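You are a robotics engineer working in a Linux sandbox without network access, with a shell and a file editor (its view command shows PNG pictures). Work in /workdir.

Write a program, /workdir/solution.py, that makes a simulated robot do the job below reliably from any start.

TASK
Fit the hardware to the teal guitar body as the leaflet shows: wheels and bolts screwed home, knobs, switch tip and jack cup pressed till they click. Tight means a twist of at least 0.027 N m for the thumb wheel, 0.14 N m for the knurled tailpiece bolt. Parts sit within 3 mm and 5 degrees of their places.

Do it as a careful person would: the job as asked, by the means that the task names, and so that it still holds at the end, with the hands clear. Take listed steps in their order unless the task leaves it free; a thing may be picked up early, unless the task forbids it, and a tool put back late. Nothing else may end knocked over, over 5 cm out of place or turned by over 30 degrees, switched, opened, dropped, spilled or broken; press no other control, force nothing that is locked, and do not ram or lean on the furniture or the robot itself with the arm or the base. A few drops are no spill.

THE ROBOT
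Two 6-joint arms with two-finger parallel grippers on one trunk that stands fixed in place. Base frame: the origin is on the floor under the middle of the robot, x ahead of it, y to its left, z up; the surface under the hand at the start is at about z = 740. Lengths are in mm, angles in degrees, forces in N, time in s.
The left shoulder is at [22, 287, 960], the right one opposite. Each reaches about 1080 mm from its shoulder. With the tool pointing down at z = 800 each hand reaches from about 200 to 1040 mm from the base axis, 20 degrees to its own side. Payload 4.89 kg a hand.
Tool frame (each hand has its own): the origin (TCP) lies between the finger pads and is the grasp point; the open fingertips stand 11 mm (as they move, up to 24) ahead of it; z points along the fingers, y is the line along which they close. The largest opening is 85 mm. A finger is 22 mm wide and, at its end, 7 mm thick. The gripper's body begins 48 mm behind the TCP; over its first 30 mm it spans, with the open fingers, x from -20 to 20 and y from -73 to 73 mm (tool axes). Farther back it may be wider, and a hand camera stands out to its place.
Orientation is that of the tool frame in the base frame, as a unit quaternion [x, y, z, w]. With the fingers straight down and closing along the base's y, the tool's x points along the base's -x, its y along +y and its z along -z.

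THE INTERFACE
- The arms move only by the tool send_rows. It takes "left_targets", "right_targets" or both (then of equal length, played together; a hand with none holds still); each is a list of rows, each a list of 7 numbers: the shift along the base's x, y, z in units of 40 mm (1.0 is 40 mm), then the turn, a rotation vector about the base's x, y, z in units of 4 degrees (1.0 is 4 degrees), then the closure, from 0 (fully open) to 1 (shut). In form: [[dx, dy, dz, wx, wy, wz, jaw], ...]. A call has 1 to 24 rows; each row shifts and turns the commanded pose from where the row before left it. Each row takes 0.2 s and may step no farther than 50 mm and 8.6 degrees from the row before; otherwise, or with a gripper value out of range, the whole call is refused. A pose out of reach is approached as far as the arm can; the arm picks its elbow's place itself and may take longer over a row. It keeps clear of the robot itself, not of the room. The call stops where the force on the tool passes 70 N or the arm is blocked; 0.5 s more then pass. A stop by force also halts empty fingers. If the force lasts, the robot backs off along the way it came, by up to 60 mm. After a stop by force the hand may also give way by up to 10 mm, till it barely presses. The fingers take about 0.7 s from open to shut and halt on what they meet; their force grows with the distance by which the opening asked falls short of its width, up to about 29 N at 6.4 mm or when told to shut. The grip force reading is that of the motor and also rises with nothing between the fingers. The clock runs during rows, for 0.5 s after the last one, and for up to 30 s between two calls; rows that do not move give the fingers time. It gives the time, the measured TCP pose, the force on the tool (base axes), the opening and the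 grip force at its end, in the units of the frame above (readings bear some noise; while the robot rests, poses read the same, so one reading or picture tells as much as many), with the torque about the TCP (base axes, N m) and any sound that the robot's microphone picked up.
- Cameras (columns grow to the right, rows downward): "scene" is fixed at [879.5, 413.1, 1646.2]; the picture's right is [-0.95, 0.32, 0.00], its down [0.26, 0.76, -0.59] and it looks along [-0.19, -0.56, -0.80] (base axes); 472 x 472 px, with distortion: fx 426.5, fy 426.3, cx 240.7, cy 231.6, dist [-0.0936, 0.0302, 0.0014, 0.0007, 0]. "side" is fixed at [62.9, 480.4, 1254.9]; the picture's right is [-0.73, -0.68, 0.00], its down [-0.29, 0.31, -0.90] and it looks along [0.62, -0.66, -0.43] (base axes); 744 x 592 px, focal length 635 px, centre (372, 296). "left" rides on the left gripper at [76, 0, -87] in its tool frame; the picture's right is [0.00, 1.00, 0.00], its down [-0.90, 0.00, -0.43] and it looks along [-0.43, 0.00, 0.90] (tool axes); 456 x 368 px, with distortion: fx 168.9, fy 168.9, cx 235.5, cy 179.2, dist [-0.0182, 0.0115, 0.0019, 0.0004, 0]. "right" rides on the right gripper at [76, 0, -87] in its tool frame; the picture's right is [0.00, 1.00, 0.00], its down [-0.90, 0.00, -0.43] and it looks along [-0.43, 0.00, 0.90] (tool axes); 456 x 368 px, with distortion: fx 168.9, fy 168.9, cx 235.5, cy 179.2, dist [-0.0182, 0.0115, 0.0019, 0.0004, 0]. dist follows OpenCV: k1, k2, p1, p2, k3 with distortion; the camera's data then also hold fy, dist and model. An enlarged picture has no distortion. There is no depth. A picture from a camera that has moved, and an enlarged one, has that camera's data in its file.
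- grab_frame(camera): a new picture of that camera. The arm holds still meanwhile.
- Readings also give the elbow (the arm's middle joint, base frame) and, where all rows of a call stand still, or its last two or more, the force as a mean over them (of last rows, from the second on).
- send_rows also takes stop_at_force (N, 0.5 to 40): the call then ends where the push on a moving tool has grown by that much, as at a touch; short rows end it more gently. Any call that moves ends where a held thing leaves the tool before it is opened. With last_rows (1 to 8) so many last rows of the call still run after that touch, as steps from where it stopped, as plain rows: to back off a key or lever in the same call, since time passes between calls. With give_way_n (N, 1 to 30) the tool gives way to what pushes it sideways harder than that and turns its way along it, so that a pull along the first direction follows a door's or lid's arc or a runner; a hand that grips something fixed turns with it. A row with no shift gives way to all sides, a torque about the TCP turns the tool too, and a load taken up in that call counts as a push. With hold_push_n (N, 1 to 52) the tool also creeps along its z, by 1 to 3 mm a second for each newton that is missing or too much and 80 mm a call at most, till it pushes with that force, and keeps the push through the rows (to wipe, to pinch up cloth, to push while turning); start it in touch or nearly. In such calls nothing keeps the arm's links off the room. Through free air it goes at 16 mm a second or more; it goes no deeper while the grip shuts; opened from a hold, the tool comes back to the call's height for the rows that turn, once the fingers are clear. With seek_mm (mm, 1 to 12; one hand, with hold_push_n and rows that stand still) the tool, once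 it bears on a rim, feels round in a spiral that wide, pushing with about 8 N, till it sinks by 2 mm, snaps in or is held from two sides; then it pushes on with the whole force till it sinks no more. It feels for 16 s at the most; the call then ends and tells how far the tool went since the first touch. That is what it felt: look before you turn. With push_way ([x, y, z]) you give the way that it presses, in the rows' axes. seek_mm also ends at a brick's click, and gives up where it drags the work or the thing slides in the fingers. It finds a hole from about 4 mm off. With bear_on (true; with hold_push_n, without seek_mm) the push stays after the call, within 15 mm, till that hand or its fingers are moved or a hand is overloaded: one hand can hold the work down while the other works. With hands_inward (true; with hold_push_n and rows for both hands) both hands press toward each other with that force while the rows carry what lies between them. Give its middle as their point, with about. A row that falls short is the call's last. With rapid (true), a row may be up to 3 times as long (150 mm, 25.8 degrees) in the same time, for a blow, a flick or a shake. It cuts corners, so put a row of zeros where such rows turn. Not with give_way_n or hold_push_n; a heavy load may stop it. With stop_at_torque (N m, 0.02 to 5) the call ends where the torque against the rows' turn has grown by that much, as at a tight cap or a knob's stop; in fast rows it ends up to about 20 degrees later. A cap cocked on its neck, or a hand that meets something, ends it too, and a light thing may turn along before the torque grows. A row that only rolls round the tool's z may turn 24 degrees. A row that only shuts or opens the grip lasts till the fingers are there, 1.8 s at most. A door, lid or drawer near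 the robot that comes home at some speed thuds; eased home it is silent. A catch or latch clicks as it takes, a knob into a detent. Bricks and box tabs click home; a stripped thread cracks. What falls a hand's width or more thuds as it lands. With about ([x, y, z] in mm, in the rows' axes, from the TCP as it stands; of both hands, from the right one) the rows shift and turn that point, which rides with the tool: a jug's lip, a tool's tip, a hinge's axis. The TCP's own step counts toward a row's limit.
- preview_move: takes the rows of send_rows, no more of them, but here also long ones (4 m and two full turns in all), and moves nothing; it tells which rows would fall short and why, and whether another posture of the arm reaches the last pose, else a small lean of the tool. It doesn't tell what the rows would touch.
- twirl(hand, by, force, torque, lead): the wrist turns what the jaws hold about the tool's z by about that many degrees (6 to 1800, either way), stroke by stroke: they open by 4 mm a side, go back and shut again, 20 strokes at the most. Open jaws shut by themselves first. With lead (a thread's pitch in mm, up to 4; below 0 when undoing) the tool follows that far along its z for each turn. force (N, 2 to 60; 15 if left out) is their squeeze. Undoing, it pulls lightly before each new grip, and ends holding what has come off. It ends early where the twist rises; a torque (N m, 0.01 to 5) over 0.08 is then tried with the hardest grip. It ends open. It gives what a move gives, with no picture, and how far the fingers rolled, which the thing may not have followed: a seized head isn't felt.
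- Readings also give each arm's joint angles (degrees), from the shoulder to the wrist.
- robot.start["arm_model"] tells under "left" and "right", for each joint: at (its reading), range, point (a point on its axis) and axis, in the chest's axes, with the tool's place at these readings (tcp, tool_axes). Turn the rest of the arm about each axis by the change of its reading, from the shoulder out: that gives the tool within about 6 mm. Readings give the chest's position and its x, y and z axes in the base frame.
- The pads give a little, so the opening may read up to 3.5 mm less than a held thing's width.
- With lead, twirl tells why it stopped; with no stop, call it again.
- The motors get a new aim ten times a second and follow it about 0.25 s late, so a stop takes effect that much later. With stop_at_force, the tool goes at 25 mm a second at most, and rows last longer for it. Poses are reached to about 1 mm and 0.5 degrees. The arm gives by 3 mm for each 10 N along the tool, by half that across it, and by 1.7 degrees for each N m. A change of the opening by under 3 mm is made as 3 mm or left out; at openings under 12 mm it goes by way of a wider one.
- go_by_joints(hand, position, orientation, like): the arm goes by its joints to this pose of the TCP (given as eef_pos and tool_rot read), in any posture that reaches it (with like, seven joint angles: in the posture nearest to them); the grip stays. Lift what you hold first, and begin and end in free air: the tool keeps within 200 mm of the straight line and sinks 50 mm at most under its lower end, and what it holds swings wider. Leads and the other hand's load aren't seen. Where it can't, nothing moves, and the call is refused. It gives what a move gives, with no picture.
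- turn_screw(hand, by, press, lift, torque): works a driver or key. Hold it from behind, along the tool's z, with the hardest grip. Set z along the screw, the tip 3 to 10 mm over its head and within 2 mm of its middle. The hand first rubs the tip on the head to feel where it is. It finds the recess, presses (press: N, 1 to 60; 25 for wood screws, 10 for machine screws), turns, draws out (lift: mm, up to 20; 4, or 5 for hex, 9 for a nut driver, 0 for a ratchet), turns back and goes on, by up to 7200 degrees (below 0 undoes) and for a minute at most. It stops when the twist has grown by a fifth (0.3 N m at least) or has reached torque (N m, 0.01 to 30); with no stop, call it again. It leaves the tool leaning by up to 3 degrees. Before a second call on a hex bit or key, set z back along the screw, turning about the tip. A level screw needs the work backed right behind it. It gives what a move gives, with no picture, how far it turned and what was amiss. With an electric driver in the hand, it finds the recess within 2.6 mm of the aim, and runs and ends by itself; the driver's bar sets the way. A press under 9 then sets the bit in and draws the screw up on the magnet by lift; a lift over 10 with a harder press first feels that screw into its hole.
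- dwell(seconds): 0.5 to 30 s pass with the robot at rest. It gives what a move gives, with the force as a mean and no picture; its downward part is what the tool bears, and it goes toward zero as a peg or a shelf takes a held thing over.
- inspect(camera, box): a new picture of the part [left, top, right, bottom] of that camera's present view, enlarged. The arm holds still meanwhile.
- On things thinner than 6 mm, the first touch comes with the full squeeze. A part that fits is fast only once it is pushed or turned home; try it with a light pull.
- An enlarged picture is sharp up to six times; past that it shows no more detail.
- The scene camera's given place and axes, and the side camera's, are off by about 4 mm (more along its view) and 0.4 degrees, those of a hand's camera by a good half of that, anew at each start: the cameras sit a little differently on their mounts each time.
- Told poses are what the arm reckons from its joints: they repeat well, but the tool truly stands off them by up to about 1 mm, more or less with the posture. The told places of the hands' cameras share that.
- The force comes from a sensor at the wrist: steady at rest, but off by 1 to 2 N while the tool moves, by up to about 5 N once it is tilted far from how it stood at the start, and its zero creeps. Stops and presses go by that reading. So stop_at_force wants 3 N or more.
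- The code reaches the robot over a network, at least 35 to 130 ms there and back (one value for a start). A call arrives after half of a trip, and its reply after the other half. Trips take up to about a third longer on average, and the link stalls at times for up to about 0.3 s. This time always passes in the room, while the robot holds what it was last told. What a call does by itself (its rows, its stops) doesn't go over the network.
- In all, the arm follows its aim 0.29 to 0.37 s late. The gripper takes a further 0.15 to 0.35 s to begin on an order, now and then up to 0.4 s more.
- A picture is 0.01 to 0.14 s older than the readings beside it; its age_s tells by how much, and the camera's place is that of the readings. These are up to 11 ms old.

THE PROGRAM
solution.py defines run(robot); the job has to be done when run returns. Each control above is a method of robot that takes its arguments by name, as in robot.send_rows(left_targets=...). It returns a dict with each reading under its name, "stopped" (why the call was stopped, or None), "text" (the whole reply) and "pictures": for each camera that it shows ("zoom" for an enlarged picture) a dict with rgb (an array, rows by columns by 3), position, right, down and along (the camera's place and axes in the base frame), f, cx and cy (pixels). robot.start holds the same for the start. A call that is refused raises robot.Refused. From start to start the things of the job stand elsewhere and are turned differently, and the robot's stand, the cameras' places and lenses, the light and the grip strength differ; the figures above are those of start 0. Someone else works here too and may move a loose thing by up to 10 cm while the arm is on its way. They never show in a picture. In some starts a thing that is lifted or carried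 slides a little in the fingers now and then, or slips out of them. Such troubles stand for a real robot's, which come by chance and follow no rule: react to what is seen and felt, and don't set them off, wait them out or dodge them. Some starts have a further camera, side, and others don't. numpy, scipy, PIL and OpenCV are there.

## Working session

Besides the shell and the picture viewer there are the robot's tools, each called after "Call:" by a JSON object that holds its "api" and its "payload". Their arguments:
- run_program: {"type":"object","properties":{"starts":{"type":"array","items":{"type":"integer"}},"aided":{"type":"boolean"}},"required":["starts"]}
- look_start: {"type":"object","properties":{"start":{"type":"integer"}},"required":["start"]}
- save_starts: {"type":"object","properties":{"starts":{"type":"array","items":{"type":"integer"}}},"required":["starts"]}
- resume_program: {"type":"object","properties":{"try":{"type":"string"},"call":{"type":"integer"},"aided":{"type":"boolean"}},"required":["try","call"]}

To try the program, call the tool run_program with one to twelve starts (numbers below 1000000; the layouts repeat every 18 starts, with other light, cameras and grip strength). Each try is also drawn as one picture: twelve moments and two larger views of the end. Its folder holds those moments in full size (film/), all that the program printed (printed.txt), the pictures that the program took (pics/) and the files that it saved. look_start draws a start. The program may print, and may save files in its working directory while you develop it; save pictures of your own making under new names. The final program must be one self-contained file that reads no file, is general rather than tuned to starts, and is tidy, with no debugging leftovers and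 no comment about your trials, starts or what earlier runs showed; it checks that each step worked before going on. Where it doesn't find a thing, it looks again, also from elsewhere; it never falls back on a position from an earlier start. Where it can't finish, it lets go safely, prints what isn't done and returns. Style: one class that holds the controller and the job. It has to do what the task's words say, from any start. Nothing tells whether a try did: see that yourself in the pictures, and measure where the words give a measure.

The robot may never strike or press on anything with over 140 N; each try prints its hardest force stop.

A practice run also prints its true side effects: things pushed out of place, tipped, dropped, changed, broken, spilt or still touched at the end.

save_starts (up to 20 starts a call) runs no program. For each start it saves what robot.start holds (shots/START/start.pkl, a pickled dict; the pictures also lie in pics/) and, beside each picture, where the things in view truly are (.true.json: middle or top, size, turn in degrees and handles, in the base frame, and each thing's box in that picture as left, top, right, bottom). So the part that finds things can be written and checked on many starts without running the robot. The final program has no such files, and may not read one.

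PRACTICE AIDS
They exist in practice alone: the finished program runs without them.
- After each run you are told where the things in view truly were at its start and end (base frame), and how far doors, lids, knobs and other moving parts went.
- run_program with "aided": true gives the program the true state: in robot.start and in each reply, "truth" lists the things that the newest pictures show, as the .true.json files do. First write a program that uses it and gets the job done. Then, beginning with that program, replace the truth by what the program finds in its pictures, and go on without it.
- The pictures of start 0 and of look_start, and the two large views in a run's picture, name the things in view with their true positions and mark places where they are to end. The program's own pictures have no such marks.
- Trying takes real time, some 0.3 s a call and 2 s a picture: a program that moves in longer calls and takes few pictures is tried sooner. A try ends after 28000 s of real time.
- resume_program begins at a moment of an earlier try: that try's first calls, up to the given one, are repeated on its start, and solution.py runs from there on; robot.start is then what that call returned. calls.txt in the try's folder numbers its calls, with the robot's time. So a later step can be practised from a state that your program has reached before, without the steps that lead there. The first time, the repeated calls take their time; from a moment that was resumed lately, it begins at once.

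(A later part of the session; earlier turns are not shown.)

View /workdir/tmp/a.png

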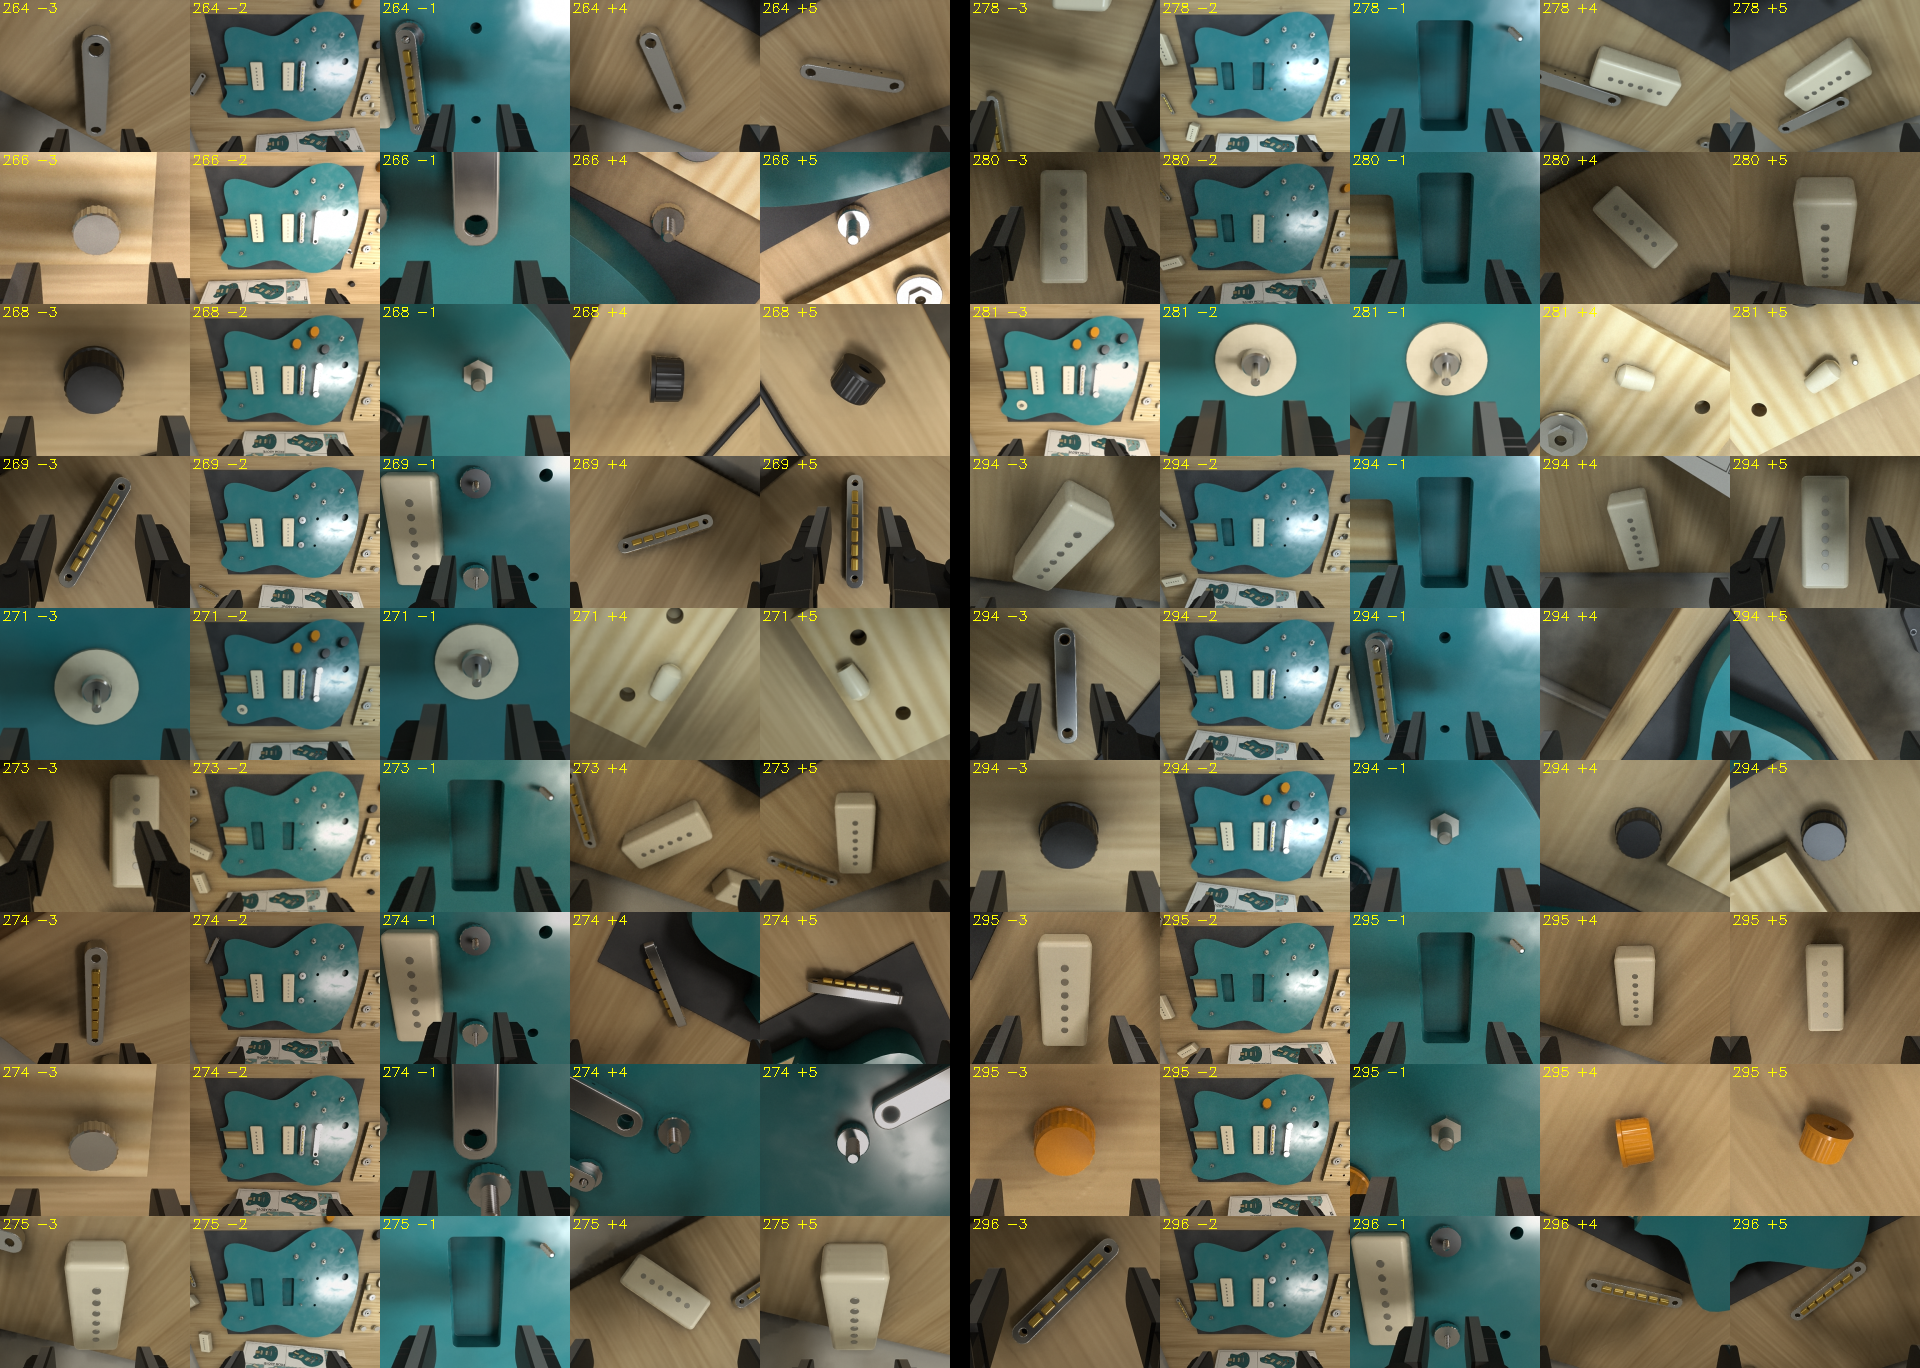

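```bash
cd /workdir; sed -n 336,560p solution.py; grep -n -i -E "open\(|pickle|truth|debug|print\(|start [0-9]|trial|earlier|TODO|sleep" solution.py; tail -8 solution.py
```

```text
# The body's frame lies on its top face, midway between the tailpiece holes; the neck is toward -y.
BODY_HEIGHT, BODY_MIDDLE = 45, (0, -98, 0)
BODY_OUTLINE = [(116, -320), (99, -322), (54, -294), (29, -297), (29, -218), (-29, -218), (-29, -297), (-36, -297),
                (-50, -269), (-117, -267), (-131, -235), (-110, -129), (-121, -98), (-156, -39), (-165, 10),
                (-150, 68), (-103, 105), (-25, 126), (62, 121), (119, 97), (148, 69), (164, 15), (149, -54),
                (122, -103), (114, -140), (143, -239), (144, -267)]
MAT_OUTLINE, MAT_HEIGHT = box(170, 230, 0, -100), 3
CAVITIES, POSTS, HOLES = [(0, -88), (0, -184)], [(-37, -46), (37, -46)], [(-41, 0), (41, 0)]
ORANGE_POTS, BLACK_POTS = [(-98, -66), (-125, -21)], [(-85, 12), (-112, 57)]
SWITCH, JACK = (83, -246), (-45, 82)
BODY_FACES = ([(box(42, 17, *at), -17) for at in CAVITIES]
              + [(hexagon(16, *JACK), -8), (BODY_OUTLINE, 0), (box(29, 39.5, 0, -257.5), -16)])
BODY_MARKS = ([(box(38.65, 13.65, *at), 4.35, 0) for at in CAVITIES] + [(dot(*at), 4.3, 0) for at in HOLES]
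              + [(dot(*JACK), 9.5, 0)])

# Where a part can be set down for a new grip: on bare places of the top, or across its straight edges.
SPARE_PLACES = [(45, 62), (10, 72), (100, -10), (105, 45), (-20, -135), (-85, -215)]
LEDGES = [upright((*np.add(start, end) / 2, 0), heading(np.subtract(end, start)) + 90) @ frame((-12, 0, 0))
          for start, end in zip(BODY_OUTLINE, BODY_OUTLINE[1:]) if norm(np.subtract(end, start)) > 55]

# The features that mark the sites.
CAVITY = shape([], [(box(38.65, 13.65), 4.35, 0)], 1.0)
POST = shape([(dot(), [(2, 0, 1), (2, 20.1, 0), (1.1, 21, 1)])], spacing=0.4)
POST_PAIR = assembly([((x, 0, z), model) for x in (-37, 37) for model, z in ((POST, 0), (WHEEL, WHEEL.seat))],
                     spacing=0.6)
HOLE_PAIR = shape([], [(dot(*at), 4.3, 0) for at in HOLES], 0.5)
TAILPIECE_HOLE = shape([], [(dot(), 4.5, 13)], 0.5)
POT = shape([(hexagon(12), [(0, 0, 0), (0, 3, 1)]), (dot(), [(3, 3, 0), (3, 13.2, 1), (2.2, 14, 1)])], spacing=0.4)
LEVER = shape([(dot(), [(6, 0, 1), (6, 6.15, 0), (5.15, 7, 1)]),
               (dot(), [(1.75, 7, 0), (1.75, 21.5, 0), (1.25, 22, 1)])], spacing=0.4)
JACK_HOLE = shape([], [(dot(), 9.5, 0)])
STUDS = [((*at, 0), model)
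         for model, places in ((POST, POSTS), (POT, ORANGE_POTS + BLACK_POTS), (LEVER, [SWITCH])) for at in places]

# The leaflet's steps: the part, its place on the body and the feature that is seen there.
STEPS = [(model, at, feature) for model, places, feature in (
    (PICKUP, CAVITIES, CAVITY),
    (WHEEL, POSTS, POST),
    (BRIDGE, [(0, -46)], POST_PAIR),
    (TAILPIECE, [(0, 0)], HOLE_PAIR),
    (BOLT, HOLES, TAILPIECE_HOLE),
    (ORANGE_KNOB, ORANGE_POTS, POT),
    (BLACK_KNOB, BLACK_POTS, POT),
    (RING, [SWITCH], LEVER),
    (TIP, [SWITCH], LEVER),
    (CUP, [JACK], JACK_HOLE)) for at in places]

# The tray's frame lies in the middle of its top face. A wheel that is off its peg may lean on it.
TRAY_HEIGHT, TRAY_OUTLINE = 16, box(108, 50)
TRAY_FACES = [(hexagon(16, 22.5, -25), -8), (TRAY_OUTLINE, 0)]
TRAY = shape([(TRAY_OUTLINE, [(0, -TRAY_HEIGHT, 1), (0, 0, 1)])], spacing=2)
PEGS = shape([(dot(*at), [(radius, 0, 1), (radius, height, 1)]) for at, radius, height in
              [((-80.5, 0), 8, 8), ((-80.5, 0), 6, 15), ((22.5, 25), 2, 10)]
              + [((-32.5, y), radius, height) for y in (-25, 25) for radius, height in ((5, 8), (2, 16))]])
TRAY_SEATS = [(RING, frame((-80.5, 0, 8))), (TIP, frame((22.5, 25, 0))), (CUP, frame((22.5, -25, -8)))] + [
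    (model, frame((x, y, z))) for model, x, z in ((WHEEL, -32.5, 8), (BOLT, 82.5, -13)) for y in (-25, 25)]
LEANING_WHEELS = [[upright((-32.5, y, 0), yaw) @ frame((12, 0, 4.5), (0, 26, 0)) for yaw in range(0, 360, 20)]
                  for y in (-25, 25)]

# The leaflet, with a margin; its frame lies in the middle of its foot, with x pointing to its back.
LEAFLET = shape([(box(100 - x / 2, 220, 92 + x / 2), [(0, 0, 1), (0, 1.73 * x + 25, 1)]) for x in range(0, 150, 10)],
                spacing=20)

# Where to look for the parts, in the body's frame: the first round, then farther afield.
LOOKOUTS = [(-120, -370), (190, -370), (30, 220), (-150, 180), (200, 180)]
MORE_LOOKOUTS = [(-130, -100), (150, -100), (-100, 450), (200, 450), (40, -420)]


# ---------------------------------------------------------------- height maps

MAP_CORNER, MAP_SIZE = np.array([-200, -1200]), (2400, 1700)


def cells(points):
    """Columns and rows of the map's cells under some points."""
    at = np.round(np.asarray(points)[..., :2] - MAP_CORNER)
    return np.clip(at, 0, np.subtract(MAP_SIZE[::-1], 1)).astype(np.int32)


def tops(pose, model):
    """For each solid of a thing, the corners of a level face that covers it from above."""
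    clouds = [apply(pose, np.vstack([ring(core, r + 1, z, model.spacing + 2)[0] for r, z, _ in profile]))
              for core, profile in model.solids]
    return [np.maximum(points[ConvexHull(points[:, :2]).vertices], (-np.inf, -np.inf, points[:, 2].max()))
            for points in clouds]


def height_map(faces, things):
    """Heights, in cells of 1 mm, of level faces (the uppermost first) and of things, each given as (pose, model)."""
    heights = np.full(MAP_SIZE, TABLE, np.float32)
    for corners in faces[::-1] + sorted((top for thing in things for top in tops(*thing)), key=lambda top: top[0, 2]):
        cv2.fillPoly(heights, [cells(corners)], float(corners[0, 2]))
    return heights


def ground(terrain, points):
    """The terrain's heights under some points."""
    at = cells(points)
    return terrain[at[..., 1], at[..., 0]]


def clearance(terrain, points):
    """How far the points keep over the terrain; below zero, they sink into it."""
    return (points[:, 2] - ground(terrain, points)).min()


def grown(terrain, margin):
    """The terrain with its rises widened by a margin, or narrowed by one below zero."""
    return (cv2.dilate if margin > 0 else cv2.erode)(terrain, np.ones((2 * abs(margin) + 1,) * 2))


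# ---------------------------------------------------------------- vision

COLOUR_WEIGHT = np.array([1.0, 1.5, 1.5])
EDGE_NOISE, EDGE_CLEAR = 0.5, 2.0


def camera_pose(picture):
    pose, axes = frame(picture["position"]), [picture[axis] for axis in ("right", "down", "along")]
    pose[:3, :3] = Rotation.from_matrix(np.transpose(axes)).as_matrix()
    return pose


def make_view(picture, pose, screens=(), terrain=None):
    """A picture with its camera, and what hides things in it: the half spaces of solids, and a height map."""
    rgb, focal, centre = picture["rgb"], picture["f"], np.array([picture["cx"], picture["cy"]])
    if picture.get("dist") is not None:
        lens = np.array([[focal, 0, centre[0]], [0, focal, centre[1]], [0, 0, 1]])
        rgb = cv2.undistort(rgb, lens, np.array(picture["dist"]))
    lab = cv2.GaussianBlur(cv2.cvtColor(rgb.astype(np.float32) / 255, cv2.COLOR_RGB2Lab), (0, 0), 1.0)
    return SimpleNamespace(rgb=rgb, lab=lab, pose=pose, focal=focal, centre=centre, screens=list(screens),
                           terrain=terrain, size=np.array(rgb.shape[1::-1]), slopes=None)


def project(view, points):
    local = (np.asarray(points, float) - view.pose[:3, 3]) @ view.pose[:3, :3]
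    return local[..., :2] / np.maximum(local[..., 2:], 1.0) * view.focal + view.centre


def on_plane(view, pixels, height):
    """Where the rays of these pixels meet a level plane."""
    flat = (np.asarray(pixels, float) - view.centre) / view.focal
    rays = np.concatenate([flat, np.ones(flat.shape[:-1] + (1,))], axis=-1) @ view.pose[:3, :3].T
    return view.pose[:3, 3] + rays * (height - view.pose[2, 3]) / rays[..., 2:]


def sample(image, pixels):
    return cv2.remap(image, pixels.astype(np.float32), None, cv2.INTER_LINEAR, borderMode=cv2.BORDER_REPLICATE)


def in_sight(view, points):
    """Which points lie in the picture with nothing known in front of them."""
    pixels = project(view, points)
    seen = np.all((pixels > 3) & (pixels < view.size - 4), axis=-1)
    for planes in view.screens:
        seen &= ~hidden(points, view.pose[:3, 3], planes, -0.6)
    if view.terrain is not None:
        rays = points + unit(view.pose[:3, 3] - points) * np.arange(2, 70, 3)[:, None, None]
        seen &= (rays[..., 2] > ground(view.terrain, rays) - 0.5).all(axis=0)
    return seen


def edges_in_view(view, model, pose):
    """The model's edge points that the view shows, with their pixels and their normals there."""
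    local, tangents = visible_edges(model, apply(inv(pose), view.pose[:3, 3]))
    seen = in_sight(view, apply(pose, local))
    local, tangents = local[seen], tangents[seen]
    pixels = project(view, apply(pose, local))
    along = unit(project(view, apply(pose, local + 0.01 * tangents)) - pixels)
    return local, pixels, np.c_[along[:, 1], -along[:, 0]]


def match_edges(view, pixels, normals, reach):
    """For each edge point, the offset (px) along its normal to the picture's edge, and how clear that is."""
    steps = np.arange(-reach - 1, reach + 1.01, 0.5)
    line = pixels[:, None] + normals[:, None] * steps[None, :, None]
    along = normals[:, None, ::-1] * (-1.5, 1.5)
    before, middle, after = (sample(view.lab, line + k * along) for k in (-1, 0, 1))
    profile = (before + middle + after) / 3
    slope = norm((profile[:, 2:] - profile[:, :-2]) * COLOUR_WEIGHT, axis=2)
    askew = norm((after - before) * COLOUR_WEIGHT, axis=2)[:, 2:-2] / 3
    left, peak, right, steps = slope[:, :-2], slope[:, 1:-1], slope[:, 2:], steps[2:-2]
    excess = np.maximum(peak - askew - EDGE_NOISE, 0)
    clarity = np.where((peak >= left) & (peak > right), excess / (excess + EDGE_CLEAR), 0)
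    best = np.arange(len(pixels)), np.argmax(clarity * np.exp(-0.7 * (steps / reach) ** 2), axis=1)
    bend = np.minimum(left[best] - 2 * peak[best] + right[best], -1e-6)
    return steps[best[1]] + np.clip(0.25 * (left[best] - right[best]) / bend, -0.5, 0.5), clarity[best]


def traced(view, model, pose):
    """The model's edge points, the pixels where they show, and the normals there, weighted by clarity."""
    points, pixels, normals = edges_in_view(view, model, pose)
    offsets, clarity = match_edges(view, pixels, normals, 2)
    return points, pixels + normals * offsets[:, None], normals * clarity[:, None]


def edge_scores(views, model, pose):
    """How well the pictures bear out each of the model's edge points at this pose, from 0 to 1."""
    scores = []
    for view in views:
        _, pixels, normals = edges_in_view(view, model, pose)
        if len(pixels):
            offsets, clarity = match_edges(view, pixels, normals, 2)
            scores += list(np.minimum(clarity * 1.5, 1) * np.exp(-0.5 * (offsets / 1.3) ** 2))
    return np.array(scores)


def support(views, model, pose):
    """How well the pictures bear out the model at this pose, from 0 to 1."""
    scores = edge_scores(views, model, pose)
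    return scores.sum() / max(len(scores), 15)


def all_round(views, model, pose):
    """The support of the model's edges in the direction where it is weakest; a mere straight line has none."""
    ways, least = np.exp(1j * np.arange(12) * np.pi / 12), []
    for view in views:
        weights = (edges_in_view(view, model, pose)[2] @ [ways.real, ways.imag]) ** 4
        least.append((edge_scores([view], model, pose) @ weights / np.maximum(weights.sum(axis=0), 3)).min())
    return np.mean(least)


def refine(views, model, pose, spread, reaches=(6, 4, 3, 2, 2)):
    """Fits the model's edges to the pictures'. spread: the pose's play in level axes through its middle."""
    axes = upright(apply(pose, model.points.mean(axis=0)), heading(pose[:3, 1]) - 90)
1297:    def trials(self, view, likeness, model):
1309:            for poses, radius, handicap in self.trials(view, likeness, model):
1969:            print(f"Stopped at the {left[0]}: {trouble}. Not done: {', '.join(left)}.")
                self.let_go_safely()
        for hand in sorted(HANDS, key=lambda hand: hand != self.hand):
            with suppress(Trouble, self.robot.Refused):
                self.park(hand)


def run(robot):
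    Fitter(robot).run()
```

View /workdir/runs/048_start299/film.png

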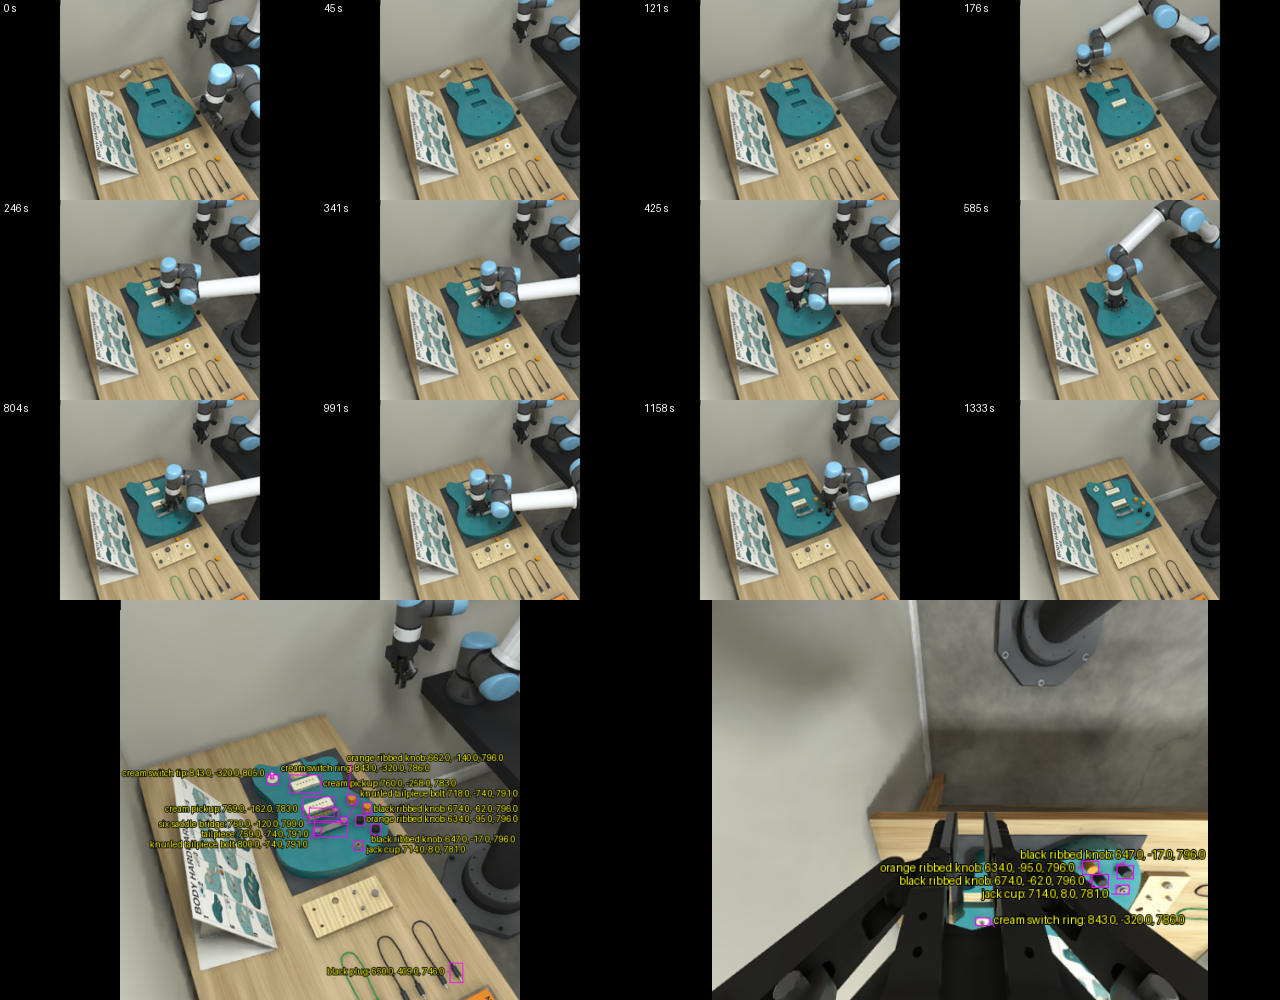

